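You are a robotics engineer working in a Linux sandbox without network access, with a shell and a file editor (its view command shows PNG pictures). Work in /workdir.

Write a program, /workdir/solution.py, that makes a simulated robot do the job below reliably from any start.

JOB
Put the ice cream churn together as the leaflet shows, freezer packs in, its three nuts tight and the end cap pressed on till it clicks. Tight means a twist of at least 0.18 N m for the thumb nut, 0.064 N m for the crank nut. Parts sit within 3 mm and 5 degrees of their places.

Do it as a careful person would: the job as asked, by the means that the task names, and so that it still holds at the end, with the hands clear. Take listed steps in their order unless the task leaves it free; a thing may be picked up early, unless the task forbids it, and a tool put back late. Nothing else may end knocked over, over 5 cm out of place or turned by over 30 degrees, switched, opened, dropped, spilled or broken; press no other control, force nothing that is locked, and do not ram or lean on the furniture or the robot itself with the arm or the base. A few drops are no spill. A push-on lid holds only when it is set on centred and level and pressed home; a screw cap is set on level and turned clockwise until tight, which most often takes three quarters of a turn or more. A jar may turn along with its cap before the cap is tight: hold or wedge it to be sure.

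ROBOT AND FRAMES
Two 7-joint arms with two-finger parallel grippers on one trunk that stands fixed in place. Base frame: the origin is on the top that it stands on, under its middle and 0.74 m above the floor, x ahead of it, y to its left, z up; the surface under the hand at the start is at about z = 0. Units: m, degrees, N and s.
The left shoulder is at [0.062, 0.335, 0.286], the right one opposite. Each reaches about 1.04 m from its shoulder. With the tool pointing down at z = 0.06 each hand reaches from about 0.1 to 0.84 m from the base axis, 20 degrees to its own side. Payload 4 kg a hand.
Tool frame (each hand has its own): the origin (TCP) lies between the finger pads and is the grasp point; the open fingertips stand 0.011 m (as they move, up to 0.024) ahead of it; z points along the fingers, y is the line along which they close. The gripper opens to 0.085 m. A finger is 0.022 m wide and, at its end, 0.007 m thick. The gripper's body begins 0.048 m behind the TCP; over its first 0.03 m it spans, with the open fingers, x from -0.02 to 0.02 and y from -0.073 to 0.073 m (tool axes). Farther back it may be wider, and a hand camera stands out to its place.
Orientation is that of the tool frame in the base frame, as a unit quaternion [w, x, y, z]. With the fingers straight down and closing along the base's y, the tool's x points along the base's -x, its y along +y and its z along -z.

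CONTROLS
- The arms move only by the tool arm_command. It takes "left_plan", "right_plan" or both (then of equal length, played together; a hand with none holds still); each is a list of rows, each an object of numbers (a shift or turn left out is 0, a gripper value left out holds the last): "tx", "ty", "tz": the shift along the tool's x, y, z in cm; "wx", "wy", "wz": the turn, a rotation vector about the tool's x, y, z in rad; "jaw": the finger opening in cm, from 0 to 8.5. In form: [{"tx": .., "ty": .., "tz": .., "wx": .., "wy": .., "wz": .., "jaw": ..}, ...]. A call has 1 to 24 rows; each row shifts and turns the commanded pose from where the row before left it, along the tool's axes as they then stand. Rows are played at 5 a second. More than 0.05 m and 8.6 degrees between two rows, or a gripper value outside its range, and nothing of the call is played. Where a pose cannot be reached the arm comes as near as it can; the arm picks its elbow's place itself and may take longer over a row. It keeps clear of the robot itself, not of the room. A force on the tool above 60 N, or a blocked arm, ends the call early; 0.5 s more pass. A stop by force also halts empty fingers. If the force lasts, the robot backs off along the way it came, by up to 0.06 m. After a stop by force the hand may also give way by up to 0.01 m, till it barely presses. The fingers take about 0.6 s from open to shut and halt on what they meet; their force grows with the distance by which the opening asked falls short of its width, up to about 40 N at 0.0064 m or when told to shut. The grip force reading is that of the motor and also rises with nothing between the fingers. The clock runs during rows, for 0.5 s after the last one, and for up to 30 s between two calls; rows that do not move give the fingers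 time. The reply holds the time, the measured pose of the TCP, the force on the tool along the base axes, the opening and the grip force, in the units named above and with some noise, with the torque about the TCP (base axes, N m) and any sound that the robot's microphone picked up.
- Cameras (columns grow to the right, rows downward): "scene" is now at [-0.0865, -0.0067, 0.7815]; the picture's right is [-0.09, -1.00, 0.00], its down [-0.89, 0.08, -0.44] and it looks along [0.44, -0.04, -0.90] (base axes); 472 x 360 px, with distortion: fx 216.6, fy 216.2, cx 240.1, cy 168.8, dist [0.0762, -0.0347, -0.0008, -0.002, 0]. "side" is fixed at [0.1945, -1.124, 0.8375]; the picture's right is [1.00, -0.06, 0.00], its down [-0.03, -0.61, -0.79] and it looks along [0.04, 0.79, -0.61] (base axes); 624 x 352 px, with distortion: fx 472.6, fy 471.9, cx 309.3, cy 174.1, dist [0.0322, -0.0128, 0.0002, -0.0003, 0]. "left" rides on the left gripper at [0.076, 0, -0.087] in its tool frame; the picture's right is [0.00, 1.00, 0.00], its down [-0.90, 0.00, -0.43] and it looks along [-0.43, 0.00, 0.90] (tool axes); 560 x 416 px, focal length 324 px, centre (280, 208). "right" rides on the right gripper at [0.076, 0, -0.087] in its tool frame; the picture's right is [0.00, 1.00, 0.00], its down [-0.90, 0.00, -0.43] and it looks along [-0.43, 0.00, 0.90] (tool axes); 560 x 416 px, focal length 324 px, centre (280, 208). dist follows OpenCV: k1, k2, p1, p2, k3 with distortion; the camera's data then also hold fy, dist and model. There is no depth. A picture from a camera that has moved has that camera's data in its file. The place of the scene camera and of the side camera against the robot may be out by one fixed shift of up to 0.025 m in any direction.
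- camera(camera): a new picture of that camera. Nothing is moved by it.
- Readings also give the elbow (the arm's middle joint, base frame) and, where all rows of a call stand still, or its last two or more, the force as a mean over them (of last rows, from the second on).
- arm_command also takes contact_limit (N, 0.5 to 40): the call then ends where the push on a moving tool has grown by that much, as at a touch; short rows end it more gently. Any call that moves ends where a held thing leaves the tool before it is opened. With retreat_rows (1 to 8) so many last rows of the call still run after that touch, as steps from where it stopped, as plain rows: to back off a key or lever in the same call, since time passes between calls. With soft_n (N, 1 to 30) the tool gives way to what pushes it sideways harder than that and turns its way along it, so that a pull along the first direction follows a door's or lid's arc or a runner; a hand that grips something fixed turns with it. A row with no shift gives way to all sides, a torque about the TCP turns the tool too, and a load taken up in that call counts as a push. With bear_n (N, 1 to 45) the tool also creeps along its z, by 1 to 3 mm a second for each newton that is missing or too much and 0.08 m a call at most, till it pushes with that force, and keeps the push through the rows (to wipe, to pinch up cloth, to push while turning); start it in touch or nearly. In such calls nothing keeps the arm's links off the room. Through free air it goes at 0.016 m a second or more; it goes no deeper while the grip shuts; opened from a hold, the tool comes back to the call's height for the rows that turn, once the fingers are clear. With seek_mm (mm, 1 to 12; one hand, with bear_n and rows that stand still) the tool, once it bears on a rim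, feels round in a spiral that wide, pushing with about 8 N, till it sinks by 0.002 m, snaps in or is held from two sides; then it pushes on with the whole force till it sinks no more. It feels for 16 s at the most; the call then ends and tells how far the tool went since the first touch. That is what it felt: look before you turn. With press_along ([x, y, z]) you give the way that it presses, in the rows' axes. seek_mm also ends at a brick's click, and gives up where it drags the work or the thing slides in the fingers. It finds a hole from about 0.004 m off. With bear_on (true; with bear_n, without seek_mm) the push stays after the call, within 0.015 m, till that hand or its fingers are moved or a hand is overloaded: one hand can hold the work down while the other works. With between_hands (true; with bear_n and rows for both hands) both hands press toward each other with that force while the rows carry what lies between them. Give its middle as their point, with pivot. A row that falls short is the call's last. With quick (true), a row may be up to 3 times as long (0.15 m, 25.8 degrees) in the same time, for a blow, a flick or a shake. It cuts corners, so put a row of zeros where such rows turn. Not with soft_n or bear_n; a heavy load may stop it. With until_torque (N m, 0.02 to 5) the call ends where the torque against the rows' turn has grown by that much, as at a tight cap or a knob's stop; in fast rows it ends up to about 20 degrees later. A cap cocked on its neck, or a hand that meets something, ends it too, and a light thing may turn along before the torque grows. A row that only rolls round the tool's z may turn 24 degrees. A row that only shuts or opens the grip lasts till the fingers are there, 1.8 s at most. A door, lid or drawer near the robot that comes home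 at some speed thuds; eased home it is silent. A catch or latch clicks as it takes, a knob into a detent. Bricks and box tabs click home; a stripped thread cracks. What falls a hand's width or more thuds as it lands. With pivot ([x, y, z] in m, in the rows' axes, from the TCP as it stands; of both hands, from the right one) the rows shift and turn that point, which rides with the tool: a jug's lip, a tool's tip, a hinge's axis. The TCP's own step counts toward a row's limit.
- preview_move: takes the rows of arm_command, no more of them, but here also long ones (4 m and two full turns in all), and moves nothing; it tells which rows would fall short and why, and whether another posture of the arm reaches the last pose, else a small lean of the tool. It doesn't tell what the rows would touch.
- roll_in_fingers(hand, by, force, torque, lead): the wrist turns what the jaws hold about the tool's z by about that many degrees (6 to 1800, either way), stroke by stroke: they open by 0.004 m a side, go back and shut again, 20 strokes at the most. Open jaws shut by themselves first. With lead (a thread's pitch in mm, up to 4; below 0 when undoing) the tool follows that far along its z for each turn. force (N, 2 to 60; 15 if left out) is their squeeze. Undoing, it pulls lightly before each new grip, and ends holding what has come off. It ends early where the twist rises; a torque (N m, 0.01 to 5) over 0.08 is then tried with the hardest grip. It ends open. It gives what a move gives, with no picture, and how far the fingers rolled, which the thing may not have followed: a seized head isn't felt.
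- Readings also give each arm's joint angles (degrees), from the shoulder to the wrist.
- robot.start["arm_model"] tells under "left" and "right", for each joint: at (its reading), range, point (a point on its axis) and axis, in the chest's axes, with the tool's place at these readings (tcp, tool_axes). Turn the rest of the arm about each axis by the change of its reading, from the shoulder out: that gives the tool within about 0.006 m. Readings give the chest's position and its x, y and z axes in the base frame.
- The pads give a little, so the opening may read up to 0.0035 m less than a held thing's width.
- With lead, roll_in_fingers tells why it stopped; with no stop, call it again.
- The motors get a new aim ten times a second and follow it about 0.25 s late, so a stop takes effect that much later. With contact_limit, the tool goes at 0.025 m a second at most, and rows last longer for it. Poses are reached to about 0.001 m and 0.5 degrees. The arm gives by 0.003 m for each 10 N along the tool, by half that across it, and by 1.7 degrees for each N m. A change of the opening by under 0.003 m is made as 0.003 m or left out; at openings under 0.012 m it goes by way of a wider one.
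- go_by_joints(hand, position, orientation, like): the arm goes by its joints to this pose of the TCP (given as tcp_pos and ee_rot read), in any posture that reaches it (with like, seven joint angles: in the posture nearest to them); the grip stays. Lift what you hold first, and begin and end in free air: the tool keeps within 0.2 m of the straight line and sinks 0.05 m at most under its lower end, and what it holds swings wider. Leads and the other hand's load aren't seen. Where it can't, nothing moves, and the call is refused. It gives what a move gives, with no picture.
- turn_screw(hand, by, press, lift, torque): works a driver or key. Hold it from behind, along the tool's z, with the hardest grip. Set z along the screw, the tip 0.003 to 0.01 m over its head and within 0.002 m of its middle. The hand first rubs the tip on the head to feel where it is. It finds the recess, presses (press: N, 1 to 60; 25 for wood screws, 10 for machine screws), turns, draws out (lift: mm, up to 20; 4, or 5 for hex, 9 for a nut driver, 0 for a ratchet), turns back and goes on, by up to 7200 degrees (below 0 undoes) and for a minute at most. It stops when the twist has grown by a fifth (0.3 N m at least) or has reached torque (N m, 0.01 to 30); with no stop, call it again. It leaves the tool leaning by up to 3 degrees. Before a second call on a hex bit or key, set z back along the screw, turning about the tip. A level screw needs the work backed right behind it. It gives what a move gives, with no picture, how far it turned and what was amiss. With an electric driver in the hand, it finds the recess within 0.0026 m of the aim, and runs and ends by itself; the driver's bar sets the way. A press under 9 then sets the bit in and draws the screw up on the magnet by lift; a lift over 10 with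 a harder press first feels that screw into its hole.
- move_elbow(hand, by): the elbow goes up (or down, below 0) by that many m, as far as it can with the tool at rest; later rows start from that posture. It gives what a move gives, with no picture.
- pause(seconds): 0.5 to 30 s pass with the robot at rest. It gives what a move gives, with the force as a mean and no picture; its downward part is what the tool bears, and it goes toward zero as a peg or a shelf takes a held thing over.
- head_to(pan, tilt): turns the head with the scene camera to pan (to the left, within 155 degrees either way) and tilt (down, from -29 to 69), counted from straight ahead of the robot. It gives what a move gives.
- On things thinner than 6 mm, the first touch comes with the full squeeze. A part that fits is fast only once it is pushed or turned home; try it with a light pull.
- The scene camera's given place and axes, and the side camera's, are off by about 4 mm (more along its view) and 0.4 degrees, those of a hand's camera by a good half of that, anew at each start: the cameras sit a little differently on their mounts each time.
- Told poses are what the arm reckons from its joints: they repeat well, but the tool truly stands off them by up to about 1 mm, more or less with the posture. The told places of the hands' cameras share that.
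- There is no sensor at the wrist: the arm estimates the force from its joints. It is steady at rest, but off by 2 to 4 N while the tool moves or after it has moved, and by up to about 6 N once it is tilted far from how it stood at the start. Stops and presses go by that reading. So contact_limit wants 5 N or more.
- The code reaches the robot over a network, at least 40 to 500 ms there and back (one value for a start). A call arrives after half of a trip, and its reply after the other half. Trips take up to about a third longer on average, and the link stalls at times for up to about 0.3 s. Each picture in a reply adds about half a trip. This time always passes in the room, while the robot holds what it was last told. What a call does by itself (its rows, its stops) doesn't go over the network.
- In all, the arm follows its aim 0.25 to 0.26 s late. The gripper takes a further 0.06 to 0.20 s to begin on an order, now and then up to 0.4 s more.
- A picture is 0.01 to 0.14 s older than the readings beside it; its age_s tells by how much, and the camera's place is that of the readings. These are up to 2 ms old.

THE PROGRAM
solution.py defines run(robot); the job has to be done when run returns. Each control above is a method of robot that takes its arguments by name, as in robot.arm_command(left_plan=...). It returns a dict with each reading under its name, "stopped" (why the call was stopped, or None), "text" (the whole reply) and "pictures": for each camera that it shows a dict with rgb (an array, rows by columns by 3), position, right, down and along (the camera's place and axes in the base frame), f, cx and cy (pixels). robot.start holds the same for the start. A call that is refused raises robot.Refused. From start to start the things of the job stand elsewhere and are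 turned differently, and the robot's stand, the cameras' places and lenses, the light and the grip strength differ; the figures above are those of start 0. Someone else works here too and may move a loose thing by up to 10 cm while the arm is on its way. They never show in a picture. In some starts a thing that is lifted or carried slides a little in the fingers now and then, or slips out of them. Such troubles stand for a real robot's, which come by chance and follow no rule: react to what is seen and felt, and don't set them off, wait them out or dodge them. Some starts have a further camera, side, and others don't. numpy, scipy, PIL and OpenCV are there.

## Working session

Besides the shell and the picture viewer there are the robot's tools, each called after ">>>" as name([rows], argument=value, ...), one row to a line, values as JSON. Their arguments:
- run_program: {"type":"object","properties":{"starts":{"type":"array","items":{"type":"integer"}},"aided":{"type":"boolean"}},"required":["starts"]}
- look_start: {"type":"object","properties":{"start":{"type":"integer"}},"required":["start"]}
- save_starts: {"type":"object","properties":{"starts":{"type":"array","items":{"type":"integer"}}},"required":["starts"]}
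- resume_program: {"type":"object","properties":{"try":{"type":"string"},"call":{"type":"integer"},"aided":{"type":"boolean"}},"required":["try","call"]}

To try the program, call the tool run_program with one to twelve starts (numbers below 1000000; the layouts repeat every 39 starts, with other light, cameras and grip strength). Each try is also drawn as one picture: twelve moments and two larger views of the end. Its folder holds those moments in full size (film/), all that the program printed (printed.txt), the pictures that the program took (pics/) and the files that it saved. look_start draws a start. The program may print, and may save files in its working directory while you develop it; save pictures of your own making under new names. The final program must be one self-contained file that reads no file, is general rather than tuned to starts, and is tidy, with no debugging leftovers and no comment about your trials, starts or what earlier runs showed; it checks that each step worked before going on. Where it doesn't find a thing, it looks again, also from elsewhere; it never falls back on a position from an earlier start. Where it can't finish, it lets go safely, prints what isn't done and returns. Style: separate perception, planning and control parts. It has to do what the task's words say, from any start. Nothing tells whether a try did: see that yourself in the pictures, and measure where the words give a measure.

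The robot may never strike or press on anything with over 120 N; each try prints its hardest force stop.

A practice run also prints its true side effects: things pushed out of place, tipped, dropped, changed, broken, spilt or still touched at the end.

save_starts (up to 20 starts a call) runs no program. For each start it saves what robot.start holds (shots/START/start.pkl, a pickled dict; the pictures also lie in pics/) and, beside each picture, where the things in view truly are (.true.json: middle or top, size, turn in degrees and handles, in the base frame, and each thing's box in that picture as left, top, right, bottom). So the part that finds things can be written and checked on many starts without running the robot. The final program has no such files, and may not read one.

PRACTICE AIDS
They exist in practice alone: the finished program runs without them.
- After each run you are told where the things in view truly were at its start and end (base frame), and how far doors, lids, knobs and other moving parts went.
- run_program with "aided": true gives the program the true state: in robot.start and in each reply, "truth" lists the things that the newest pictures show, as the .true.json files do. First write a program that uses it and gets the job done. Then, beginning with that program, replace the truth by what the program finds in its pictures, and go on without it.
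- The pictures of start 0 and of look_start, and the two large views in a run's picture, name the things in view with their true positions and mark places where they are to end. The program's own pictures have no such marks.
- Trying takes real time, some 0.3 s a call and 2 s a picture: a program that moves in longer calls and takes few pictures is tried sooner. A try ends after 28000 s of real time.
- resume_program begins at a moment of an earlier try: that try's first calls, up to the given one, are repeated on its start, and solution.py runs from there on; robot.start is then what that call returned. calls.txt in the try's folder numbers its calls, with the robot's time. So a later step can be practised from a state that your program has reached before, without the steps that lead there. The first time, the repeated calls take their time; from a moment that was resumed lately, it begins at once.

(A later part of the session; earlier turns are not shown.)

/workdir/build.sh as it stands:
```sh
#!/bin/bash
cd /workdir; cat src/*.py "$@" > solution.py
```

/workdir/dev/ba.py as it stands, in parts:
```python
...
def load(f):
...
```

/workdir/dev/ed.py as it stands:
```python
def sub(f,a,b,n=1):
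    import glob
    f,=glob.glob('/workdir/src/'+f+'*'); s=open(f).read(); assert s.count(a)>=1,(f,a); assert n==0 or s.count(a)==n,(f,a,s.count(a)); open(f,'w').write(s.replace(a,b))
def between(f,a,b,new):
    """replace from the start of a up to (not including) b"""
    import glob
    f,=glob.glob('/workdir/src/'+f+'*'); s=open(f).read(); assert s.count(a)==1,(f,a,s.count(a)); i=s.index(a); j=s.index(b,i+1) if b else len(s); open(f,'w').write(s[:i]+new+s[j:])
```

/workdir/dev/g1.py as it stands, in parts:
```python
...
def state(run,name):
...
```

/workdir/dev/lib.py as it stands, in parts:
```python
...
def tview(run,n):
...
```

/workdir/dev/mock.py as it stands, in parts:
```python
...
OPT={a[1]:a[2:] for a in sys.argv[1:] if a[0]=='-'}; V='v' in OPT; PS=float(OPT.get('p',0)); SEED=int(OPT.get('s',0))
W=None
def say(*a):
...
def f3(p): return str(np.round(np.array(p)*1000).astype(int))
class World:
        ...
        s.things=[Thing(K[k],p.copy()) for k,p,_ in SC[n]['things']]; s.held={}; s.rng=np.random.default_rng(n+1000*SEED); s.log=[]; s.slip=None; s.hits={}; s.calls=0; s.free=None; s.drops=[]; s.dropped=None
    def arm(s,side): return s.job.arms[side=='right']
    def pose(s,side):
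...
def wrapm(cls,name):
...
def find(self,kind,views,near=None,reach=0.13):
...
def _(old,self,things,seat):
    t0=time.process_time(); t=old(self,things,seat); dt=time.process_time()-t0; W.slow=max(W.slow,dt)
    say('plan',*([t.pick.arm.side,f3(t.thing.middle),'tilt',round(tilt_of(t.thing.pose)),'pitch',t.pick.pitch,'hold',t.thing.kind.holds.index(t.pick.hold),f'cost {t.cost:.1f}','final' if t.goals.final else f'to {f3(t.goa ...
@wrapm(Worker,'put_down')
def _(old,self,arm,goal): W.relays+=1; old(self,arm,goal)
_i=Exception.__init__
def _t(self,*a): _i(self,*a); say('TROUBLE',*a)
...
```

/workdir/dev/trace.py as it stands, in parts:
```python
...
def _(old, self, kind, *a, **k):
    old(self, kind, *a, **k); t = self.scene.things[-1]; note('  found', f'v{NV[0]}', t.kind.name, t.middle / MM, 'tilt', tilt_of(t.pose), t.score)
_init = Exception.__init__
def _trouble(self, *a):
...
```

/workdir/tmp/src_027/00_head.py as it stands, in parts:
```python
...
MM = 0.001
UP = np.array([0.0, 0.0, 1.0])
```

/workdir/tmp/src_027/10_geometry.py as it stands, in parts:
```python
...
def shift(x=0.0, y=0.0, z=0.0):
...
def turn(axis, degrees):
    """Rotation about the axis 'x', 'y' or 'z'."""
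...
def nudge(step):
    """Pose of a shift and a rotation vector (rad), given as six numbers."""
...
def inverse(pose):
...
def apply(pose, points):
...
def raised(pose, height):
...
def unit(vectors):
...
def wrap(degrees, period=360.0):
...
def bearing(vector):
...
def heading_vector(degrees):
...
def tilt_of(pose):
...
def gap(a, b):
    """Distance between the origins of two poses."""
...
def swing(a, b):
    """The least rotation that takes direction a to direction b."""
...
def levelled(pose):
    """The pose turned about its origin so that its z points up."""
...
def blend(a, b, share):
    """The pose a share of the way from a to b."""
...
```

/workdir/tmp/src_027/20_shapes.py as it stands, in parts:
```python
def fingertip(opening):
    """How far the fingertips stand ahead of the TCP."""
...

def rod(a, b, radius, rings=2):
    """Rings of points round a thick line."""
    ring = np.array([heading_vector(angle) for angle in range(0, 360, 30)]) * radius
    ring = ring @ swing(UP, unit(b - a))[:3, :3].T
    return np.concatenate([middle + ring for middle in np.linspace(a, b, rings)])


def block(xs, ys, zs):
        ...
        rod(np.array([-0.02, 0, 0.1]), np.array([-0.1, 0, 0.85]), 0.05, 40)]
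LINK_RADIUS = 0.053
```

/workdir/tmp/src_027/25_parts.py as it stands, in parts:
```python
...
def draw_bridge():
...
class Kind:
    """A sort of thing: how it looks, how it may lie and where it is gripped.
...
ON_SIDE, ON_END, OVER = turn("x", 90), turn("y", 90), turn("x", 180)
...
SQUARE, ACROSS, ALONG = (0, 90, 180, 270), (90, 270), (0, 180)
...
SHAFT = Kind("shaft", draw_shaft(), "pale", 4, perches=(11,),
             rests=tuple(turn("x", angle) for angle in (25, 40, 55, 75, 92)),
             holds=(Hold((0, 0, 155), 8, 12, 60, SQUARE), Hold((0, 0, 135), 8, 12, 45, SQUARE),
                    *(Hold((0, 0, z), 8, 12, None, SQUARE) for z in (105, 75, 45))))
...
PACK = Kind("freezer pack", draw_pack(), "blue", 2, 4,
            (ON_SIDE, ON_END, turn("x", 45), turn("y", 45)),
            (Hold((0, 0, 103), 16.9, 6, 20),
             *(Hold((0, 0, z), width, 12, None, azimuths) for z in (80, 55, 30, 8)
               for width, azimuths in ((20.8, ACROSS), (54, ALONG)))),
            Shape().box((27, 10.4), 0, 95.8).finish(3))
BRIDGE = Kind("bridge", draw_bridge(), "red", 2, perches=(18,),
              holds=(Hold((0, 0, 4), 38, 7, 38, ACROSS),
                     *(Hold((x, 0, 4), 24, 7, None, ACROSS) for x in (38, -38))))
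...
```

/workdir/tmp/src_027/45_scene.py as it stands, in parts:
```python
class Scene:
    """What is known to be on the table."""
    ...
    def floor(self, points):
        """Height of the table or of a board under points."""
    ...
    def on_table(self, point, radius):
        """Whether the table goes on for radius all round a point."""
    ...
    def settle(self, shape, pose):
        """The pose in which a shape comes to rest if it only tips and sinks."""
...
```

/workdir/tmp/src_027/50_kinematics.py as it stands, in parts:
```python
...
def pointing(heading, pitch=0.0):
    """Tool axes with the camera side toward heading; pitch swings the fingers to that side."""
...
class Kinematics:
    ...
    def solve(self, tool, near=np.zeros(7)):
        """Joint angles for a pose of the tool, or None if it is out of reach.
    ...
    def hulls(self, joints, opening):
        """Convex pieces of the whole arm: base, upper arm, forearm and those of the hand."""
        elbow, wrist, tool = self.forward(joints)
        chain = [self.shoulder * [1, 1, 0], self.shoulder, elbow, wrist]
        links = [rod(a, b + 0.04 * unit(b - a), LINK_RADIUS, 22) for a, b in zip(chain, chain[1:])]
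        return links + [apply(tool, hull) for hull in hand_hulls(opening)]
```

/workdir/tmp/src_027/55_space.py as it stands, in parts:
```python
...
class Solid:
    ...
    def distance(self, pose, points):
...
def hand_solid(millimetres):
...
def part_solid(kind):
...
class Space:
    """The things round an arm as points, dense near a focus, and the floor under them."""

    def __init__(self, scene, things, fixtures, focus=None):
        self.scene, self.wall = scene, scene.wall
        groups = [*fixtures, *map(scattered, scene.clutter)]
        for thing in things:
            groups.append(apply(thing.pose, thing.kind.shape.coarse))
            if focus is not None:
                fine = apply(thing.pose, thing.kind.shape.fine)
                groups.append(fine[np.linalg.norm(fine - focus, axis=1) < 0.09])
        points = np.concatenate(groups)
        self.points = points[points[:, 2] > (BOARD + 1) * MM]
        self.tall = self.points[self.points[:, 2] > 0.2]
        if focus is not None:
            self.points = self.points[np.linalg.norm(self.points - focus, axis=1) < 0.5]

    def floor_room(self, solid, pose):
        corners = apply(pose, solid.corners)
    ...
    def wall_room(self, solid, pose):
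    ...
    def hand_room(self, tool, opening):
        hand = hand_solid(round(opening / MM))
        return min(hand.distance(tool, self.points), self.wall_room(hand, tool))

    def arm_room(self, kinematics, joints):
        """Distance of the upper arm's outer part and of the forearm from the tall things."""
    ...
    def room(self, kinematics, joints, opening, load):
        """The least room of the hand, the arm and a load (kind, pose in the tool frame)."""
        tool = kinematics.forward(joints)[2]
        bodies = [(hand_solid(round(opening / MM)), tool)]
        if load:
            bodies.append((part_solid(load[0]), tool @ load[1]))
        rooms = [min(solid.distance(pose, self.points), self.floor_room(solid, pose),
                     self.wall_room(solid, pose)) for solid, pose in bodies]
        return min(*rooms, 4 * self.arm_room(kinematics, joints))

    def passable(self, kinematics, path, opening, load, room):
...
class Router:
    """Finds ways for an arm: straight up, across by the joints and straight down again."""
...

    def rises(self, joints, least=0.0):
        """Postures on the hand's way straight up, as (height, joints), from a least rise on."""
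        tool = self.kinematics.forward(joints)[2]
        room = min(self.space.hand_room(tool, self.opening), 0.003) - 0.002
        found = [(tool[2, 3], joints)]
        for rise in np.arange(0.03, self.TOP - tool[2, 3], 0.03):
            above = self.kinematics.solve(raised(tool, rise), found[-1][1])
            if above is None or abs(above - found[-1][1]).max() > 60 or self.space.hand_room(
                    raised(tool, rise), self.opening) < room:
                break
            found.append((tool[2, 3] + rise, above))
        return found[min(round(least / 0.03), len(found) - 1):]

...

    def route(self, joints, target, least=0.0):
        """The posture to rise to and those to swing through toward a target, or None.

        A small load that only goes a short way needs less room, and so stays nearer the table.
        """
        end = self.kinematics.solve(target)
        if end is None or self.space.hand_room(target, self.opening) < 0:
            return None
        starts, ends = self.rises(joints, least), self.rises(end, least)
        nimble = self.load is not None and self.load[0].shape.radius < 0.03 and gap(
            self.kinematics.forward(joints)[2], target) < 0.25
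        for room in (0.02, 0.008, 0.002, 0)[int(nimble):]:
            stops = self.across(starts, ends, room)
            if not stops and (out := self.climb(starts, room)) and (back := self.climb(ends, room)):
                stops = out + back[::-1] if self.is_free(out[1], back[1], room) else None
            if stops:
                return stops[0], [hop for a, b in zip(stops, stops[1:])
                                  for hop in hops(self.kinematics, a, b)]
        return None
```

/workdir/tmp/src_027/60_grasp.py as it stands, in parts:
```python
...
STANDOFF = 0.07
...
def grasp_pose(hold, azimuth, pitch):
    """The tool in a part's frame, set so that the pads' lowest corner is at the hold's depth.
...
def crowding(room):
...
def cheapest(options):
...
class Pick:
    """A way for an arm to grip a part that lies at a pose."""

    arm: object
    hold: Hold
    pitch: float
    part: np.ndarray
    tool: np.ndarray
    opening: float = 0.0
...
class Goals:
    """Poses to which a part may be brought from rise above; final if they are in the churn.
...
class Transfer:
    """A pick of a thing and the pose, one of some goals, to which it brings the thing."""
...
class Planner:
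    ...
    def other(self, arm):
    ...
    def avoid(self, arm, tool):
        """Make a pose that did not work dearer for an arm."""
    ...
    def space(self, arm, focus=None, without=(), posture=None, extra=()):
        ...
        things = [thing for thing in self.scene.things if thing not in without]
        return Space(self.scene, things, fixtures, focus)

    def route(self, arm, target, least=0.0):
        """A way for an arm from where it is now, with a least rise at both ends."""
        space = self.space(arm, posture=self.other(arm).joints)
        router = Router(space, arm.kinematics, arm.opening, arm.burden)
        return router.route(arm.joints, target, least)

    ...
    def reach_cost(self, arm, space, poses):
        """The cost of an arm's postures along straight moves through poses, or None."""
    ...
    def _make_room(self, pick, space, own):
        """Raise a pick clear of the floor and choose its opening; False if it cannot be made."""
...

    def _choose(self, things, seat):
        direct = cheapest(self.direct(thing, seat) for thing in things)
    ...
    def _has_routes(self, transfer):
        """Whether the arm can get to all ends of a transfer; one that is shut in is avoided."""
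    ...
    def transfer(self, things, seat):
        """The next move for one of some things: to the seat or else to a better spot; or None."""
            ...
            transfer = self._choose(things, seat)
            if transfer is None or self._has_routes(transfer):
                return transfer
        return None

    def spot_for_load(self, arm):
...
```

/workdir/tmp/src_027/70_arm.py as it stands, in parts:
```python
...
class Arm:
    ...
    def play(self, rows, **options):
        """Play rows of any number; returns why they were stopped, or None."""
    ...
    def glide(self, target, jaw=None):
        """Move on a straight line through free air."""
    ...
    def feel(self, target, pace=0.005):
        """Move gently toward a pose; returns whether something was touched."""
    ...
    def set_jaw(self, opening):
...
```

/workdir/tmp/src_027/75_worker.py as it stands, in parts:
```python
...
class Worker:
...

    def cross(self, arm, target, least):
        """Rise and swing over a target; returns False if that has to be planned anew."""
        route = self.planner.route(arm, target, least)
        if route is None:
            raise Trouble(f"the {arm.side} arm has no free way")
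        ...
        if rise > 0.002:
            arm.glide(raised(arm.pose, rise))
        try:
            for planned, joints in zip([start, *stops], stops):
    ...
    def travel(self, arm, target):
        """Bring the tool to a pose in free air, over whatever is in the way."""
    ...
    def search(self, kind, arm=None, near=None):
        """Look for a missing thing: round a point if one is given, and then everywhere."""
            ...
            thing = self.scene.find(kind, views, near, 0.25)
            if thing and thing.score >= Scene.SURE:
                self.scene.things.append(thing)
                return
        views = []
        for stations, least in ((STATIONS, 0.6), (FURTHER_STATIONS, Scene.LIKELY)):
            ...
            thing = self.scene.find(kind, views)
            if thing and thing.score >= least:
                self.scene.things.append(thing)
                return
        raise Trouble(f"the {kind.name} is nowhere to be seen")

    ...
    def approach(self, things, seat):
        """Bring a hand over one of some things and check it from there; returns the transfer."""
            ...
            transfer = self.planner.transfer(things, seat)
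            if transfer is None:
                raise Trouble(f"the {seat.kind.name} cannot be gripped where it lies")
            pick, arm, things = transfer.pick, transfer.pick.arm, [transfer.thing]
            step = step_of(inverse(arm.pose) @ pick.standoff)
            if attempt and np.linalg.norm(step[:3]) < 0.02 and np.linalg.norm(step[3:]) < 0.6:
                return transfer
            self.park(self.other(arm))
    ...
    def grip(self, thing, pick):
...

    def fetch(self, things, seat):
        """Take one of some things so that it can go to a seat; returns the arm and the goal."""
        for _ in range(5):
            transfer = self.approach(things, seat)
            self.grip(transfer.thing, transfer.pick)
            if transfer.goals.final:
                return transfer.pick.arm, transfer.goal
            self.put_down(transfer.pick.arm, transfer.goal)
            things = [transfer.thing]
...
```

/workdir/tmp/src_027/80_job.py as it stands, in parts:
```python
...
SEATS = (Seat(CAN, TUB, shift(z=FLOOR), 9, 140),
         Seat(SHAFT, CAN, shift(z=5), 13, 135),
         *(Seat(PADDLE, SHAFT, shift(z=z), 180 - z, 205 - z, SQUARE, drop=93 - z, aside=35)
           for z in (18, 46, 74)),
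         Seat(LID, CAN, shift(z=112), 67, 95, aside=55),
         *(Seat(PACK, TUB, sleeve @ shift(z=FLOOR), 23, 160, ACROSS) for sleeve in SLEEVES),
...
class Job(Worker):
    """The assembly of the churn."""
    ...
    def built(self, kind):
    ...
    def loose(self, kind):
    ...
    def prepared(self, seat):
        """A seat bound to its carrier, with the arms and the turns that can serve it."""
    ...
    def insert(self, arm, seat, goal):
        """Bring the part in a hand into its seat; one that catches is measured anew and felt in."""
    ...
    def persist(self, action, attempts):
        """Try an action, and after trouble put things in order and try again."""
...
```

```bash
cd /workdir/dev; export OMP_NUM_THREADS=1 OPENBLAS_NUM_THREADS=1; cat > e6.py <<'E'
from ed import *
sub('20','''def rod(a, b, radius, rings=2):
    """Rings of points round a thick line."""
    ring = np.array([heading_vector(angle) for angle in range(0, 360, 30)]) * radius
    ring = ring @ swing(UP, unit(b - a))[:3, :3].T
    return np.concatenate([middle + ring for middle in np.linspace(a, b, rings)])
''','''def rod(a, b, radius, rings=2):
    """Staggered rings of points round a thick line."""
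    ring = np.array([heading_vector(angle) for angle in range(0, 360, 15)]) * radius
    ring = ring @ swing(UP, unit(b - a))[:3, :3].T
    return np.concatenate([middle + ring[index % 2::2]
                           for index, middle in enumerate(np.linspace(a, b, rings))])
''')
sub('20','LINK_RADIUS = 0.053','BASE_RADIUS, LINK_RADIUS = 0.048, 0.053')
sub('50','''        links = [rod(a, b + 0.04 * unit(b - a), LINK_RADIUS, 22) for a, b in zip(chain, chain[1:])]
''','''        links = [rod(a, b + 0.04 * unit(b - a), radius, 22)
                 for a, b, radius in zip(chain, chain[1:], (BASE_RADIUS, LINK_RADIUS, LINK_RADIUS))]
''')
sub('55','''    """The things round an arm as points, dense near a focus, and the floor under them."""

    def __init__(self, scene, things, fixtures, focus=None):
        self.scene, self.wall = scene, scene.wall
''','''    """The things round an arm as points, dense near a focus, and the floor under them.

    The robot keeps a gripper at least BERTH away from the other arm's shoulder.
    """

    BERTH = 0.135

    def __init__(self, scene, things, fixtures, shoulder, focus=None):
        self.scene, self.wall, self.shoulder = scene, scene.wall, shoulder
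''')
sub('55','''        return min(hand.distance(tool, self.points), self.wall_room(hand, tool))
''','''        berth = np.linalg.norm(apply(tool, -0.06 * UP) - self.shoulder) - self.BERTH
        return min(hand.distance(tool, self.points), self.wall_room(hand, tool), berth)
''')
sub('55','''        bodies = [(hand_solid(round(opening / MM)), tool)]
        if load:
            bodies.append((part_solid(load[0]), tool @ load[1]))
        rooms = [min(solid.distance(pose, self.points), self.floor_room(solid, pose),
                     self.wall_room(solid, pose)) for solid, pose in bodies]
        return min(*rooms, 4 * self.arm_room(kinematics, joints))
''','''        rooms = [self.hand_room(tool, opening), 4 * self.arm_room(kinematics, joints),
                 self.floor_room(hand_solid(round(opening / MM)), tool)]
        if load:
            solid, pose = part_solid(load[0]), tool @ load[1]
            rooms += [solid.distance(pose, self.points), self.floor_room(solid, pose),
                      self.wall_room(solid, pose)]
        return min(rooms)
''')
sub('55','''    def rises(self, joints, least=0.0):
        """Postures on the hand's way straight up, as (height, joints), from a least rise on."""
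''','''    def rises(self, joints, least=0.0, most=TOP):
        """Postures on the hand's way straight up, as (height, joints), between two rises."""
''')
sub('55','np.arange(0.03, self.TOP - tool[2, 3], 0.03)','np.arange(0.03, min(self.TOP - tool[2, 3], most), 0.03)')
sub('55','def route(self, joints, target, least=0.0):','def route(self, joints, target, least, most):')
sub('55','self.rises(joints, least), self.rises(end, least)','self.rises(joints, least, most), self.rises(end, least)')
sub('60','return Space(self.scene, things, fixtures, focus)','return Space(self.scene, things, fixtures, other.kinematics.shoulder, focus)')
sub('60','''    def route(self, arm, target, least=0.0):
        """A way for an arm from where it is now, with a least rise at both ends."""
''','''    def route(self, arm, target, least=0.0, most=Router.TOP):
        """A way for an arm that rises by least at both ends, and by most at its start."""
''')
sub('60','router.route(arm.joints, target, least)','router.route(arm.joints, target, least, most)')
sub('60','''    """A way for an arm to grip a part that lies at a pose."""''','''    """A way for an arm to grip a part that lies at a pose or, without a hold, to push it."""''')
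sub('60','''    def _choose(self, things, seat):''','''    def slides(self, thing):
        """Shifts along the table that are open to a thing, toward most room and broadside first."""
        solid, body = part_solid(thing.kind), apply(thing.pose, thing.kind.shape.coarse)
        points = self.space(self.arms[0], thing.middle, [thing]).points
        tree, column = cKDTree(points), thing.middle + np.outer((0.02, 0.06, 0.11), UP)

        def overlap(slide):
            return max(-solid.distance(shift(*slide) @ thing.pose, points),
                       (self.scene.floor(body + slide) - body[:, 2]).max(), 0)

        options, allowed = [], overlap(np.zeros(3)) + 1.5 * MM
        for way in map(heading_vector, range(0, 360, 15)):
            free = itertools.takewhile(
                lambda slide: overlap(slide) < allowed and self.scene.on_table(
                    thing.middle + slide, 0.03), np.outer(np.arange(5, 61, 5) * MM, way))
            for slide in list(free)[3::4]:
                room = np.minimum(tree.query(column + slide)[0], 0.09).sum()
                options.append((np.ptp(body @ way) / 2 - room, slide))
        return [slide for _, slide in sorted(options, key=lambda option: option[0])]

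    def pusher(self, arm, thing, slide):
        """The cheapest way for an arm to set its shut fingers behind a thing that is to slide."""
        space, shut, way = self.space(arm, thing.middle, [thing]), hand_solid(0), unit(slide)
        own, picks = apply(thing.pose, thing.kind.shape.coarse), []
        centre = apply(thing.pose, thing.kind.shape.centre)
        for heading, pitch in itertools.product(range(0, 360, 30), (0, 20, -20, 40, -40)):
            tool = shift(*centre) @ pointing(bearing(way) + heading, pitch) @ shift(z=-fingertip(0))
            while shut.distance(tool, own) < 5 * MM:
                tool = shift(*-2 * MM * way) @ tool
            path = [shift(*share * slide) @ tool for share in np.linspace(0, 1, 5)]
            lift = max(2 * MM - min(space.floor_room(shut, pose) for pose in path), 0)
            path = [raised(pose, lift) @ shift(z=-back)
                    for back in (0, 0.03, STANDOFF) for pose in path]
            cost = self.reach_cost(arm, space, path[::2])
            room = cost is not None and min(space.hand_room(pose, 0) for pose in path)
            if room > 2 * MM and centre[2] + lift < own[:, 2].max() - 2 * MM:
                cost += crowding(room) + abs(pitch) / 12 - tool[:3, 0] @ way
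                picks.append(Pick(arm, None, pitch, thing.pose, path[0], cost=cost))
        return cheapest(picks)

    def push(self, thing):
        """A transfer that pushes a thing out of a tight spot or off its edge, or None."""
        for slide in self.slides(thing)[:24]:
            if pick := cheapest(self.pusher(arm, thing, slide) for arm in self.arms):
                goal = shift(*slide) @ thing.pose
                return Transfer(thing, pick, Goals([goal]), goal, pick.cost)
        return None

    def _choose(self, things, seat):''')
sub('60','''            if transfer is None or self._has_routes(transfer):
                return transfer
        return None
''','''            if transfer is None:
                break
            if self._has_routes(transfer):
                return transfer
        return cheapest(map(self.push, things))
''')
sub('75','''    def cross(self, arm, target, least):
        """Rise and swing over a target; returns False if that has to be planned anew."""
        route = self.planner.route(arm, target, least)
''','''    def cross(self, arm, target, least, most=Router.TOP):
        """Rise and swing over a target; returns False if that has to be planned anew."""
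        route = self.planner.route(arm, target, least, most)
''')
sub('75','''            arm.glide(raised(arm.pose, rise))
        try:''','''            arm.glide(top := raised(arm.pose, rise))
            if gap(arm.pose, top) > 0.01:
                return self.cross(arm, target, 0, 0)
        try:''')
sub('75','''            if thing and thing.score >= Scene.SURE:
                self.scene.things.append(thing)
                return
''','''            if thing and thing.score >= Scene.SURE:
                self.scene.things.append(thing)
                return thing
''')
sub('75','''            if thing and thing.score >= least:
                self.scene.things.append(thing)
                return
''','''            if thing and thing.score >= least:
                self.scene.things.append(thing)
                return thing
''')
sub('75','''    def fetch(self, things, seat):''','''    def push(self, transfer):
        """Slide a thing along the table with shut fingers; returns it as it is found afterwards."""
        thing, pick, arm = transfer.thing, transfer.pick, transfer.pick.arm
        arm.glide(pick.standoff, jaw=0)
        if arm.feel(pick.tool, 0.003) or arm.feel(transfer.goal @ inverse(pick.in_hand), 0.003):
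            self.planner.avoid(arm, pick.tool)
        arm.glide(blend(arm.pose, pick.tool, 0.3))
        arm.feel(arm.pose @ shift(z=-STANDOFF))
        self.scene.things.remove(thing)
        return self.search(thing.kind, arm, transfer.goal[:3, 3])

    def fetch(self, things, seat):''')
sub('75','''            transfer = self.approach(things, seat)
            self.grip(''','''            transfer = self.approach(things, seat)
            if transfer.pick.hold is None:
                things = [self.push(transfer)]
                continue
            self.grip(''')
sub('25','''BRIDGE = Kind("bridge", draw_bridge(), "red", 2, perches=(18,),''','''BRIDGE = Kind("bridge", draw_bridge(), "red", 2, rests=(turn("x", 45), ON_SIDE), perches=(18,),''')
E
python e6.py; awk 'length>100' ../src/*.py
python - <<'E'
s=open('trace.py').read()
s=s.replace("t.thing.kind.holds.index(t.pick.hold)","t.pick.hold and t.thing.kind.holds.index(t.pick.hold)")
s=s.replace("'tilt', tilt_of(t.pose), t.score)\n_init","'tilt', tilt_of(t.pose), t.score); return t\n_init")
open('trace.py','w').write(s)
s=open('mock.py').read()
s=s.replace("t.thing.kind.holds.index(t.pick.hold)","t.pick.hold and t.thing.kind.holds.index(t.pick.hold)")
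s=s.replace("_i=Exception.__init__","""@wrapm(Worker,'push')
def _(old,self,tr):
    t=W.free=min(W.things,key=lambda t:gap(t.pose,tr.thing.pose)); t.pose=self.scene.settle(t.kind.shape,tr.goal); W.pushing=True; say('DROP push',f3(tr.goal[:3,3]-tr.thing.pose[:3,3]))
    if t.kind is BRIDGE: t.pose=self.scene.settle(t.kind.shape,raised(levelled(t.pose),0.01))
    try: return old(self,tr)
    finally: W.free=None
_i=Exception.__init__""")
open('mock.py','w').write(s)
E
cat > g4.py <<'E'
from g1 import *
job=state('027_start127','11r'); vs=[tview('027_start127',n) for n in (53,54,55)]
t0=time.time(); t=job.scene.find(BRIDGE,vs,np.array([.347,-.322,0]),.25); print(t.middle,tilt_of(t.pose),t.score,time.time()-t0)
job.scene.things.append(t); seat=job.prepared(SEATS[10]); t0=time.time(); tr=job.planner.transfer([t],seat); print(tr.pick.hold,tr.pick.arm.side,tr.pick.pitch,tr.pick.tool,tr.goal[:3,3]-t.pose[:3,3],tr.cost,time.time()-t0)
job=state('027_start122','10'); seat=job.prepared(SEATS[9]); t0=time.time(); tr=job.planner.transfer(job.loose(PACK),seat); print(tr.pick.hold,tr.pick.arm.side,tr.pick.pitch,tr.goal[:3,3],tr.cost,time.time()-t0)
t=tr.thing; t0=time.time(); tr=job.planner.push(t); print(tr and (tr.pick.arm.side,tr.pick.pitch,tr.pick.tool,tr.goal[:3,3]-t.pose[:3,3],tr.cost),time.time()-t0)
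E
python g4.py
```

```text
[ 0.3472 -0.305   0.0272] 90.49871607255501 0.7592847558541622 1.625049114227295
None right 0 [[-0.     -1.     -0.      0.3454]
 [-1.      0.      0.     -0.285 ]
 [ 0.      0.     -1.      0.0513]
 [ 0.      0.      0.      1.    ]] [ 0.   -0.06  0.  ] 1.1256665503109036 0.6940579414367676
None left -40 [0.1654 0.311  0.0131] 7.669591095127204 3.442131280899048
('left', -40, array([[ 0.383 ,  0.866 , -0.3214,  0.1566],
       [ 0.6634, -0.5   , -0.5567,  0.3651],
       [-0.6428,  0.    , -0.766 ,  0.0309],
       [ 0.    ,  0.    ,  0.    ,  1.    ]]), array([ 0.  , -0.02,  0.  ]), np.float64(7.669591095127204)) 2.8379929065704346
```

```bash
cd /workdir/dev; export OMP_NUM_THREADS=1 OPENBLAS_NUM_THREADS=1; python g3.py 027_start122 10 | grep -v " 0.0$" | awk '$NF<27'; python - <<'E'
from g1 import *
job=state('027_start122','10'); t=job.loose(PACK)[0]; R=job.arms[1]; sp=job.planner.space(R,t.middle,[t])
for hi,az,p in ((0,0,-60),(0,0,-75),(2,0,-75),(2,0,-90),(4,0,-90)):
    hold=PACK.holds[hi]; pk=Pick(R,hold,p,t.pose,t.pose@grasp_pose(hold,az,p)); job.planner._make_room(pk,sp,apply(t.pose,PACK.shape.fine))
    for T in (pk.tool,pk.tool@shift(z=-.02),pk.standoff):
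        s=hand_solid(round(hold.width+8)); loc=apply(inverse(T),sp.points); h=np.maximum.reduceat(s.planes[:,:3]@loc.T+s.planes[:,3:],s.starts); i,j=np.unravel_index(h.argmin(),h.shape); print(hi,p,round(h.min()*1000,1),'piece',i,sp.points[j],loc[j])
E
```

```text
  left 0 180 60 slope 31 ptp 18 arm 41 bite [9.0922 1.3189] hand [4, 1, 5, 6] own 2 False 16.1
  left 2 180 52 slope 39 ptp 17 arm 27 bite [7.491  2.6934] hand [-1, -2, -2, 1] own 4 False 25.8
  left 4 180 45 slope 46 ptp 16 arm 18 bite [7.7639 3.0718] hand [-1, -2, -2, -1] own 4 False 25.2
  right 0 0 -60 slope 31 ptp 31 arm 40 bite [9.0922 1.3189] hand [4, 1, 5, 15] own 2 False 15.0
  right 0 0 -75 slope 17 ptp 9 arm 54 bite [9.1293 4.7759] hand [-1, -1, 0, 9] own 1 False 19.9
  right 0 0 -90 slope 6 ptp 8 arm 45 bite [8.1325 8.    ] hand [0, -2, 1, 9] own 2 False 22.0
  right 0 0 -105 slope 15 ptp 11 arm 18 bite [9.1293 5.0883] hand [2, 2, -1, 1] own -4 False 21.9
  right 2 0 -45 slope 46 ptp 10 arm 9 bite [7.491 2.882] hand [-1, 0, 3, 5] own 4 False 26.5
  right 2 0 -52 slope 39 ptp 10 arm 27 bite [7.491  2.6934] hand [-1, -2, -2, 1] own 4 False 25.0
  right 2 0 -90 slope 6 ptp 8 arm 32 bite [7.491 7.427] hand [-1, 0, 1, 3] own 4 False 19.4
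  right 4 0 -45 slope 46 ptp 10 arm 17 bite [7.7639 3.0718] hand [-1, -2, -2, -1] own 4 False 24.5
  right 4 0 -75 slope 17 ptp 8 arm 53 bite [7.7639 5.0836] hand [-3, 0, -2, 2] own 4 False 22.6
0 -60 4.4 piece 3 [0.1891 0.154  0.0889] [-0.0002  0.0736 -0.0787]
0 -60 1.4 piece 3 [0.1878 0.1608 0.11  ] [ 0.0154  0.068  -0.0733]
0 -60 14.5 piece 3 [0.1871 0.1581 0.1222] [ 0.0192  0.0669 -0.0352]
0 -75 -1.1 piece 3 [0.1939 0.1891 0.0954] [ 0.0099  0.0656 -0.0735]
0 -75 -1.3 piece 3 [0.1904 0.1823 0.1167] [ 0.0083  0.0623 -0.0759]
0 -75 9.3 piece 3 [0.1908 0.1855 0.126 ] [ 0.0138  0.0607 -0.0339]
2 -75 -2.1 piece 3 [0.2024 0.2067 0.0955] [ 0.0002  0.0678 -0.0787]
2 -75 -4.8 piece 3 [0.1978 0.2002 0.1089] [-0.0036  0.0643 -0.0734]
2 -75 -2.1 piece 3 [0.198  0.2024 0.1247] [ 0.0027  0.0621 -0.0378]
2 -90 -1.2 piece 7 [0.0893 0.2872 0.062 ] [ 0.0128 -0.0618 -0.0309]
2 -90 -0.5 piece 7 [0.0893 0.2872 0.1241] [ 0.0135 -0.0681 -0.0726]
2 -90 3.2 piece 3 [0.2053 0.2136 0.12  ] [-0.0172  0.0655 -0.0325]
4 -90 -8.9 piece 7 [0.0992 0.2949 0.0775] [-0.0015 -0.0566 -0.0472]
4 -90 -7.2 piece 7 [0.0992 0.2949 0.1086] [-0.0011 -0.0598 -0.058 ]
4 -90 -3.1 piece 7 [0.1069 0.3048 0.1241] [ 0.0109 -0.0575 -0.0237]
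```

```bash
cd /workdir/dev; export OMP_NUM_THREADS=1 OPENBLAS_NUM_THREADS=1; python - <<'E'
s=open('mock.py').read()
s=s.replace("    def arm(s,side):","""        if 'n' in OPT:
            for t in s.things:
                tilted=tilt_of(t.pose)>2; c=t.middle
                t.pose=shift(*c+s.rng.normal(0,1,3)*[0.001,0.001,0.0007*tilted])@nudge(np.r_[0,0,0,np.radians(s.rng.normal(0,1,3)*[.8*tilted,.8*tilted,.7*(t.kind.loose)])])@shift(*-c)@t.pose
    def arm(s,side):""",1)
open('mock.py','w').write(s)
E
cat mk2.sh; (timeout 560 python mock.py -v -n -s1 -kfreezerpack 5 | grep -v "^==" > ../tmp/a.txt &  timeout 560 python mock.py -v -n -s2 -kfreezerpack 5 | grep -v "^==" > ../tmp/b.txt; wait); cat ../tmp/a.txt ../tmp/b.txt
```

```text
#!/bin/bash
# mock on all layouts in two processes
cd /workdir/dev; export OMP_NUM_THREADS=1 OPENBLAS_NUM_THREADS=1
python mock.py "$@" $(seq 0 2 38) > ../tmp/ma.txt 2>&1 &
python mock.py "$@" $(seq 1 2 35) > ../tmp/mb.txt 2>&1; wait
sort -n -s -k1,1 ../tmp/ma.txt ../tmp/mb.txt | cut -c1-260
    plan left [339 351  63] tilt 0 pitch -10 hold 0 cost 3.8 final 5.4s
    plan left [339 351  63] tilt 0 pitch -10 hold 0 cost 3.1 final 1.0s
    plan left [409 272  55] tilt 0 pitch 0 hold 0 cost 1.7 final 2.2s
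    plan left [409 272  55] tilt 0 pitch 0 hold 0 cost 1.7 final 1.1s
    plan left [483 276  55] tilt 0 pitch 0 hold 0 cost 1.7 final 1.0s
    plan left [483 276  55] tilt 0 pitch 0 hold 0 cost 1.4 final 1.0s
    plan right [147 281  10] tilt 90 pitch -75 hold 0 cost 18.5 to [ 568 -328   10] tilt 90 2.2s
    plan right [147 281  10] tilt 90 pitch -75 hold 0 cost 17.6 to [ 570 -432   10] tilt 90 2.2s
    plan right [ 550 -380   10] tilt 90 pitch 60 hold 4 cost 10.5 to [ 550 -380   -1] tilt 0 1.5s
    plan right [ 550 -380   10] tilt 90 pitch 60 hold 4 cost 10.4 to [ 550 -380   -1] tilt 0 1.5s
    plan right [ 550 -380   55] tilt 0 pitch 0 hold 0 cost 2.6 final 1.0s
    plan right [ 550 -380   55] tilt 0 pitch 0 hold 0 cost 1.6 final 0.8s
fails 0 of 1 runs; cpu [24]
    plan left [485 277  55] tilt 0 pitch -10 hold 0 cost 3.8 final 5.3s
    plan left [485 277  55] tilt 0 pitch -10 hold 0 cost 3.1 final 1.1s
    plan left [408 269  55] tilt 0 pitch 0 hold 0 cost 1.7 final 2.0s
    plan left [408 269  55] tilt 0 pitch 0 hold 0 cost 1.7 final 1.2s
    plan left [341 351  63] tilt 0 pitch 0 hold 0 cost 1.8 final 1.0s
    plan left [341 351  63] tilt 0 pitch 0 hold 0 cost 1.5 final 0.9s
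    plan right [148 279  11] tilt 89 pitch -75 hold 0 cost 18.0 to [ 569 -308   11] tilt 90 2.2s
    plan right [148 279  11] tilt 89 pitch -75 hold 0 cost 17.1 to [ 569 -412   11] tilt 90 2.2s
    plan right [ 550 -360   10] tilt 90 pitch 60 hold 4 cost 10.5 to [ 550 -380   -1] tilt 0 1.6s
    plan right [ 550 -360   10] tilt 90 pitch 60 hold 4 cost 10.4 to [ 550 -380   -1] tilt 0 1.5s
    plan right [ 550 -380   55] tilt 0 pitch 0 hold 0 cost 2.6 final 1.0s
    plan right [ 550 -380   55] tilt 0 pitch 0 hold 0 cost 1.6 final 0.8s
fails 0 of 1 runs; cpu [24]
```

```bash
cd /workdir/dev; export OMP_NUM_THREADS=1 OPENBLAS_NUM_THREADS=1; python - <<'E'
from g1 import *
job=state('027_start122','10'); seat=job.prepared(SEATS[9]); t=job.loose(PACK)[0]
print([s[:2].round(3).tolist() for s in job.planner.slides(t)])
for k in range(4):
    t0=time.time(); tr=job.planner.transfer([t],seat); print(tr and (tr.pick.hold,tr.pick.arm.side,tr.pick.pitch,tr.goal[:3,3]-t.pose[:3,3],tr.cost,time.time()-t0, job.planner.route(tr.pick.arm,tr.pick.standoff) is not None))
    if not tr or tr.pick.hold: break
    t.pose=tr.goal
E
nohup ./mk2.sh -n -s1 > ../tmp/mk.txt 2>&1 &
```

```text
[[-0.016, -0.058], [-0.01, -0.039], [-0.03, -0.052], [-0.0, -0.04], [-0.0, -0.02], [-0.02, -0.035], [-0.005, -0.019], [-0.0, -0.06], [-0.042, -0.042], [-0.01, -0.017], [-0.028, -0.028], [-0.014, -0.014], [-0.017, -0.01], [0.0, 0.02], [-0.019, -0.005], [-0.019, 0.005], [-0.02, 0.0], [-0.005, 0.019], [-0.017, 0.01], [0.0, 0.06], [0.0, 0.04], [-0.01, 0.017], [-0.014, 0.014]]
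(None, 'left', -40, array([ 0.  , -0.02,  0.  ]), np.float64(7.669591095127204), 3.380382776260376, True)
(None, 'right', -20, array([0.0193, 0.0052, 0.    ]), np.float64(3.9185168449270766), 8.038789510726929, True)
(Hold(point=(0, 0, 30), width=54, depth=12, slant=None, azimuths=(0, 180)), 'right', -90, array([ 0.4198, -0.7053, -0.0005]), np.float64(15.526293261779136), 2.696507692337036, False)
```

```bash
cd /workdir; grep -n -A8 "^def draw_paddle" src/25_parts.py; cat > dev/x_play.py <<'E'


def run(robot):
    job = Job(robot)
    job.persist(job.begin, 2)
    while len(job.churn) < 6:
        job.persist(partial(job.install_next, len(job.churn) + 1), 8)
    shaft = job.built(SHAFT)
    arm = min(job.arms, key=lambda a: gap(a.pose, shaft.pose))
    tools = [shaft.pose @ grasp_pose(SHAFT.holds[0], az, 0) for az in SQUARE]
    tool = min(tools, key=lambda t: abs(arm.kinematics.solve(t)[6]) if arm.kinematics.solve(t) is not None else 999)
    job.travel(arm, raised(tool, 0.07)); arm.feel(tool); arm.set_jaw(0)
    def tell():
        for cam in (arm.side, "scene"):
            r = robot.camera(camera=cam)
            T = [t for t in r["truth"] if "paddle" in t["name"] or "shaft" in t["name"]]
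            if len(T) > 1: break
        if not tell.n: print(T[0])
        tell.n += 1
        print([(t["name"][0], t.get("turn", t.get("turned", t.get("yaw")))) for t in T])
    tell.n = 0
    tell()
    for step in [7.3] * 9 + [-7.3] * 10:
        arm.play([{"wz": float(np.radians(step / 4))}] * 4); tell()
    arm.set_jaw(0.04)
E
./build.sh dev/x_play.py; python -c "
import json,glob;print(json.load(open(glob.glob('shots/0/pics/*scene.true.json')[0])))" | cut -c1-500
```

```text
44:def draw_paddle():
45-    shape = Shape().tube((9, 9), (5.3, 5.3), 0, 28)
46-    for angle in (0, 90, 180, 270):
47-        shape.box((14.5, 1.6), 1.5, 19.4, turn("z", angle) @ shift(23.5))
48-    return shape.finish(0.8)
49-
50-
51-def draw_lid():
52-    return Shape().lathe([(6.3, 6), (36.1, 6), (36.1, 0), (38.9, 0), (40.7, 1.8), (40.7, 6),
{'time_s': 0.0, 'things': [{'name': 'churn tub', 'centre': [0.268, -0.034, 0.084], 'size': [0.232, 0.183, 0.168], 'yaw': 13.0, 'tilt': 0, 'foot_top_z': [0.0, 0.168], 'box': [218, 130, 272, 198]}, {'name': 'cream can', 'centre': [0.406, 0.334, 0.067], 'size': [0.088, 0.088, 0.118], 'yaw': -37.0, 'tilt': 0, 'foot_top_z': [0.008, 0.126], 'box': [125, 126, 162, 162]}, {'name': 'dasher shaft', 'centre': [0.462, 0.15, 0.101], 'size': [0.02, 0.02, 0.18], 'yaw': -90.0, 'tilt': 0, 'foot_top_z': [0.011, 0
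```

>>> run_program(starts=[1], aided=true)

```text
start 1: the program ran to its end; ended at 297 s after 171 calls; force stops 0; side effects: none; picture: runs/028_start1/film.png
truly, at the start (base frame, m): churn tub middle [0.278, 0.102, 0.084], turned -89.0 degrees; cream can middle [0.466, 0.427, 0.067], turned 151.0 degrees; dasher shaft middle [0.462, 0.3, 0.101], turned -90.0 degrees; paddle middle [0.24, -0.16, 0.022], turned -45.0 degrees; paddle middle [0.34, -0.16, 0.022], turned -45.0 degrees; paddle middle [0.44, -0.16, 0.022], turned -45.0 degrees; can lid middle [0.28, 0.41, 0.019], turned -90.0 degrees; freezer pack middle [0.22, 0.3, 0.063], turned -90.0 degrees; freezer pack middle [0.28, 0.3, 0.063], turned -90.0 degrees; freezer pack middle [0.34, 0.3, 0.063], turned -90.0 degrees; freezer pack middle [0.327, 0.492, 0.063], turned -166.0 degrees; bridge middle [0.34, -0.065, 0.022], turned 0.0 degrees; bushing middle [0.225, -0.235, 0.017], turned -90.0 degrees; crank middle [0.312, -0.326, 0.038], turned -22.0 degrees; crank grip middle [0.469, -0.286, 0.031], turned -90.0 degrees; thumb nut middle [0.09, 0.441, 0.007], turned 93.0 degrees
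truly, at the end (base frame, m): churn tub middle [0.278, 0.102, 0.084], turned -89.0 degrees; cream can middle [0.279, 0.102, 0.071], turned 92.0 degrees; dasher shaft middle [0.279, 0.102, 0.107], turned -157.0 degrees; paddle middle [0.279, 0.102, 0.105], turned 24.0 degrees; paddle middle [0.279, 0.102, 0.077], turned -69.0 degrees; paddle middle [0.279, 0.102, 0.049], turned -68.0 degrees; can lid middle [0.28, 0.41, 0.019], turned -90.0 degrees; freezer pack middle [0.22, 0.3, 0.063], turned -90.0 degrees; freezer pack middle [0.28, 0.3, 0.063], turned -90.0 degrees; freezer pack middle [0.34, 0.3, 0.063], turned -90.0 degrees; freezer pack middle [0.327, 0.492, 0.063], turned -166.0 degrees; bridge middle [0.34, -0.065, 0.022], turned 0.0 degrees; bushing middle [0.225, -0.235, 0.017], turned -90.0 degrees; crank middle [0.312, -0.326, 0.038], turned -22.0 degrees; crank grip middle [0.469, -0.286, 0.031], turned -89.0 degrees; thumb nut middle [0.09, 0.441, 0.007], turned 93.0 degrees
{'name': 'dasher shaft', 'centre': [0.279, 0.102, 0.107], 'size': [0.02, 0.02, 0.18], 'yaw': -164.0, 'tilt': 0, 'foot_top_z': [0.017, 0.197]}
[('d', -164.0), ('p', 16.0), ('p', -76.0), ('p', -75.0)]
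[('d', -171.0), ('p', 9.0), ('p', -84.0), ('p', -82.0)]
[('d', -179.0), ('p', 2.0), ('p', -91.0), ('p', -89.0)]
[('d', 174.0), ('p', -6.0), ('p', -98.0), ('p', -97.0)]
[('d', 167.0), ('p', -13.0), ('p', -106.0), ('p', -104.0)]
[('d', 159.0), ('p', -20.0), ('p', -113.0), ('p', -112.0)]
[('d', 152.0), ('p', -28.0), ('p', -120.0), ('p', -119.0)]
[('d', 145.0), ('p', -35.0), ('p', -127.0), ('p', -126.0)]
[('d', 138.0), ('p', -42.0), ('p', -135.0), ('p', -133.0)]
[('d', 130.0), ('p', -50.0), ('p', -142.0), ('p', -141.0)]
[('d', 137.0), ('p', -42.0), ('p', -135.0), ('p', -134.0)]
[('d', 145.0), ('p', -35.0), ('p', -128.0), ('p', -126.0)]
[('d', 152.0), ('p', -28.0), ('p', -120.0), ('p', -119.0)]
[('d', 159.0), ('p', -20.0), ('p', -113.0), ('p', -112.0)]
[('d', 167.0), ('p', -13.0), ('p', -106.0), ('p', -104.0)]
[('d', 174.0), ('p', -6.0), ('p', -99.0), ('p', -97.0)]
[('d', -178.0), ('p', 2.0), ('p', -91.0), ('p', -89.0)]
[('d', -171.0), ('p', 9.0), ('p', -84.0), ('p', -82.0)]
[('d', -164.0), ('p', 16.0), ('p', -76.0), ('p', -75.0)]
[('d', -157.0), ('p', 24.0), ('p', -69.0), ('p', -68.0)]
```

```bash
cd /workdir; grep -n -A8 "^def draw_shaft" src/25_parts.py; cat > dev/x_play.py <<'E'


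def run(robot):
    job = Job(robot)
    job.persist(job.begin, 2)
    while len(job.churn) < 3:
        job.persist(partial(job.install_next, len(job.churn) + 1), 8)
    seat = job.prepared(SEATS[2])
    arm, goal = job.fetch(job.loose(seat.kind), seat)
    job.insert(arm, seat, goal)
    out = []
    for step in [7.3] * 9 + [-7.3] * 12:
        arm.play([{"wz": float(np.radians(step / 4))}] * 4)
        r = robot.camera(camera=arm.side)
        T = [t for t in r["truth"] if ("paddle" in t["name"] or "shaft" in t["name"]) and t["centre"][2] > 0.04]
        out.append([t["yaw"] for t in T])
    print(out, [wrap(a[1] - a[0], 90) for a in out if len(a) == 2])
    arm.set_jaw(0.03)
E
./build.sh dev/x_play.py
```

```text
36:def draw_shaft():
37-    shape = Shape().lathe([(0, 0), (3, 0), (4, 1.5), (4, 14.5)], sides=16, smooth=(2, 3))
38-    shape.lathe([(0, 14.5), (10, 14.5), (10, 17.5), (0, 17.5)])
39-    shape.box((4, 4), 17.5, 166).box((3.2, 3.2), 169.3, 169.4)
40-    return shape.lathe([(3, 169.4), (3, 179), (1.9, 180), (0, 180)], sides=16,
41-                       smooth=(0, 1)).finish(0.8)
42-
43-
44-def draw_paddle():
```

>>> run_program(starts=[1], aided=true)

```text
start 1: the program ran to its end; ended at 220 s after 129 calls; force stops 0; side effects: none; picture: runs/029_start1/film.png
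truly, at the start (base frame, m): churn tub middle [0.278, 0.102, 0.084], turned -89.0 degrees; cream can middle [0.466, 0.427, 0.067], turned 151.0 degrees; dasher shaft middle [0.462, 0.3, 0.101], turned -90.0 degrees; paddle middle [0.24, -0.16, 0.022], turned -45.0 degrees; paddle middle [0.34, -0.16, 0.022], turned -45.0 degrees; paddle middle [0.44, -0.16, 0.022], turned -45.0 degrees; can lid middle [0.28, 0.41, 0.019], turned -90.0 degrees; freezer pack middle [0.22, 0.3, 0.063], turned -90.0 degrees; freezer pack middle [0.28, 0.3, 0.063], turned -90.0 degrees; freezer pack middle [0.34, 0.3, 0.063], turned -90.0 degrees; freezer pack middle [0.327, 0.492, 0.063], turned -166.0 degrees; bridge middle [0.34, -0.065, 0.022], turned 0.0 degrees; bushing middle [0.225, -0.235, 0.017], turned -90.0 degrees; crank middle [0.312, -0.326, 0.038], turned -22.0 degrees; crank grip middle [0.469, -0.286, 0.031], turned -90.0 degrees; thumb nut middle [0.09, 0.441, 0.007], turned 93.0 degrees
truly, at the end (base frame, m): churn tub middle [0.278, 0.102, 0.084], turned -89.0 degrees; cream can middle [0.279, 0.103, 0.071], turned 93.0 degrees; dasher shaft middle [0.279, 0.103, 0.107], turned -144.0 degrees; paddle middle [0.24, -0.16, 0.022], turned -45.0 degrees; paddle middle [0.34, -0.16, 0.022], turned -45.0 degrees; paddle middle [0.279, 0.103, 0.049], turned -53.0 degrees; can lid middle [0.28, 0.41, 0.019], turned -90.0 degrees; freezer pack middle [0.22, 0.3, 0.063], turned -90.0 degrees; freezer pack middle [0.28, 0.3, 0.063], turned -90.0 degrees; freezer pack middle [0.34, 0.3, 0.063], turned -90.0 degrees; freezer pack middle [0.327, 0.492, 0.063], turned -166.0 degrees; bridge middle [0.34, -0.065, 0.022], turned 0.0 degrees; bushing middle [0.225, -0.235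, 0.017], turned -90.0 degrees; crank middle [0.312, -0.326, 0.038], turned -22.0 degrees; crank grip middle [0.469, -0.286, 0.031], turned -89.0 degrees; thumb nut middle [0.09, 0.441, 0.007], turned 93.0 degrees
[[-170.0, -80.0], [-177.0, -88.0], [176.0, -95.0], [169.0, -102.0], [162.0, -110.0], [154.0, -117.0], [148.0, -124.0], [141.0, -131.0], [133.0, -139.0], [136.0, -132.0], [143.0, -125.0], [150.0, -117.0], [158.0, -110.0], [166.0, -103.0], [174.0, -95.0], [-180.0, -88.0], [-173.0, -81.0], [-165.0, -73.0], [-157.0, -66.0], [-150.0, -59.0], [-144.0, -51.0]] [0.0, -1.0, -1.0, -1.0, -2.0, -1.0, -2.0, -2.0, -2.0, 2.0, 2.0, 3.0, 2.0, 1.0, 1.0, 2.0, 2.0, 2.0, 1.0, 1.0, 3.0]
```

```bash
cd /workdir; ./build.sh dev/trace.py; for i in $(seq 56); do pgrep -f mock.py >/dev/null || break; sleep 10; done; cat tmp/mk.txt; cat tmp/ma.txt tmp/mb.txt | cut -c1-250
```

```text
fails 0 of 20 runs; cpu [42, 43, 70, 38, 42, 47, 36, 46, 46, 46, 42, 56, 34, 53, 54, 60, 64, 48, 65, 48]
fails 0 of 18 runs; cpu [45, 38, 49, 38, 45, 62, 48, 57, 47, 50, 39, 43, 49, 39, 50, 52, 37, 34]
fails 0 of 20 runs; cpu [42, 43, 70, 38, 42, 47, 36, 46, 46, 46, 42, 56, 34, 53, 54, 60, 64, 48, 65, 48]
fails 0 of 18 runs; cpu [45, 38, 49, 38, 45, 62, 48, 57, 47, 50, 39, 43, 49, 39, 50, 52, 37, 34]
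```

```bash
cd /workdir/dev; export OMP_NUM_THREADS=1 OPENBLAS_NUM_THREADS=1; (python mock.py -p1 -s3 -t6 0 2 4 6 8 10 12 > ../tmp/ma.txt 2>&1 & python mock.py -p1 -s3 -t6 1 3 5 7 9 11 13 > ../tmp/mb.txt 2>&1; wait); cat ../tmp/ma.txt ../tmp/mb.txt | cut -c1-300
```

```text
Still running in the background as job /tmp/bash_jobs.1000/b7e2674b0287 (pid 9321).
```

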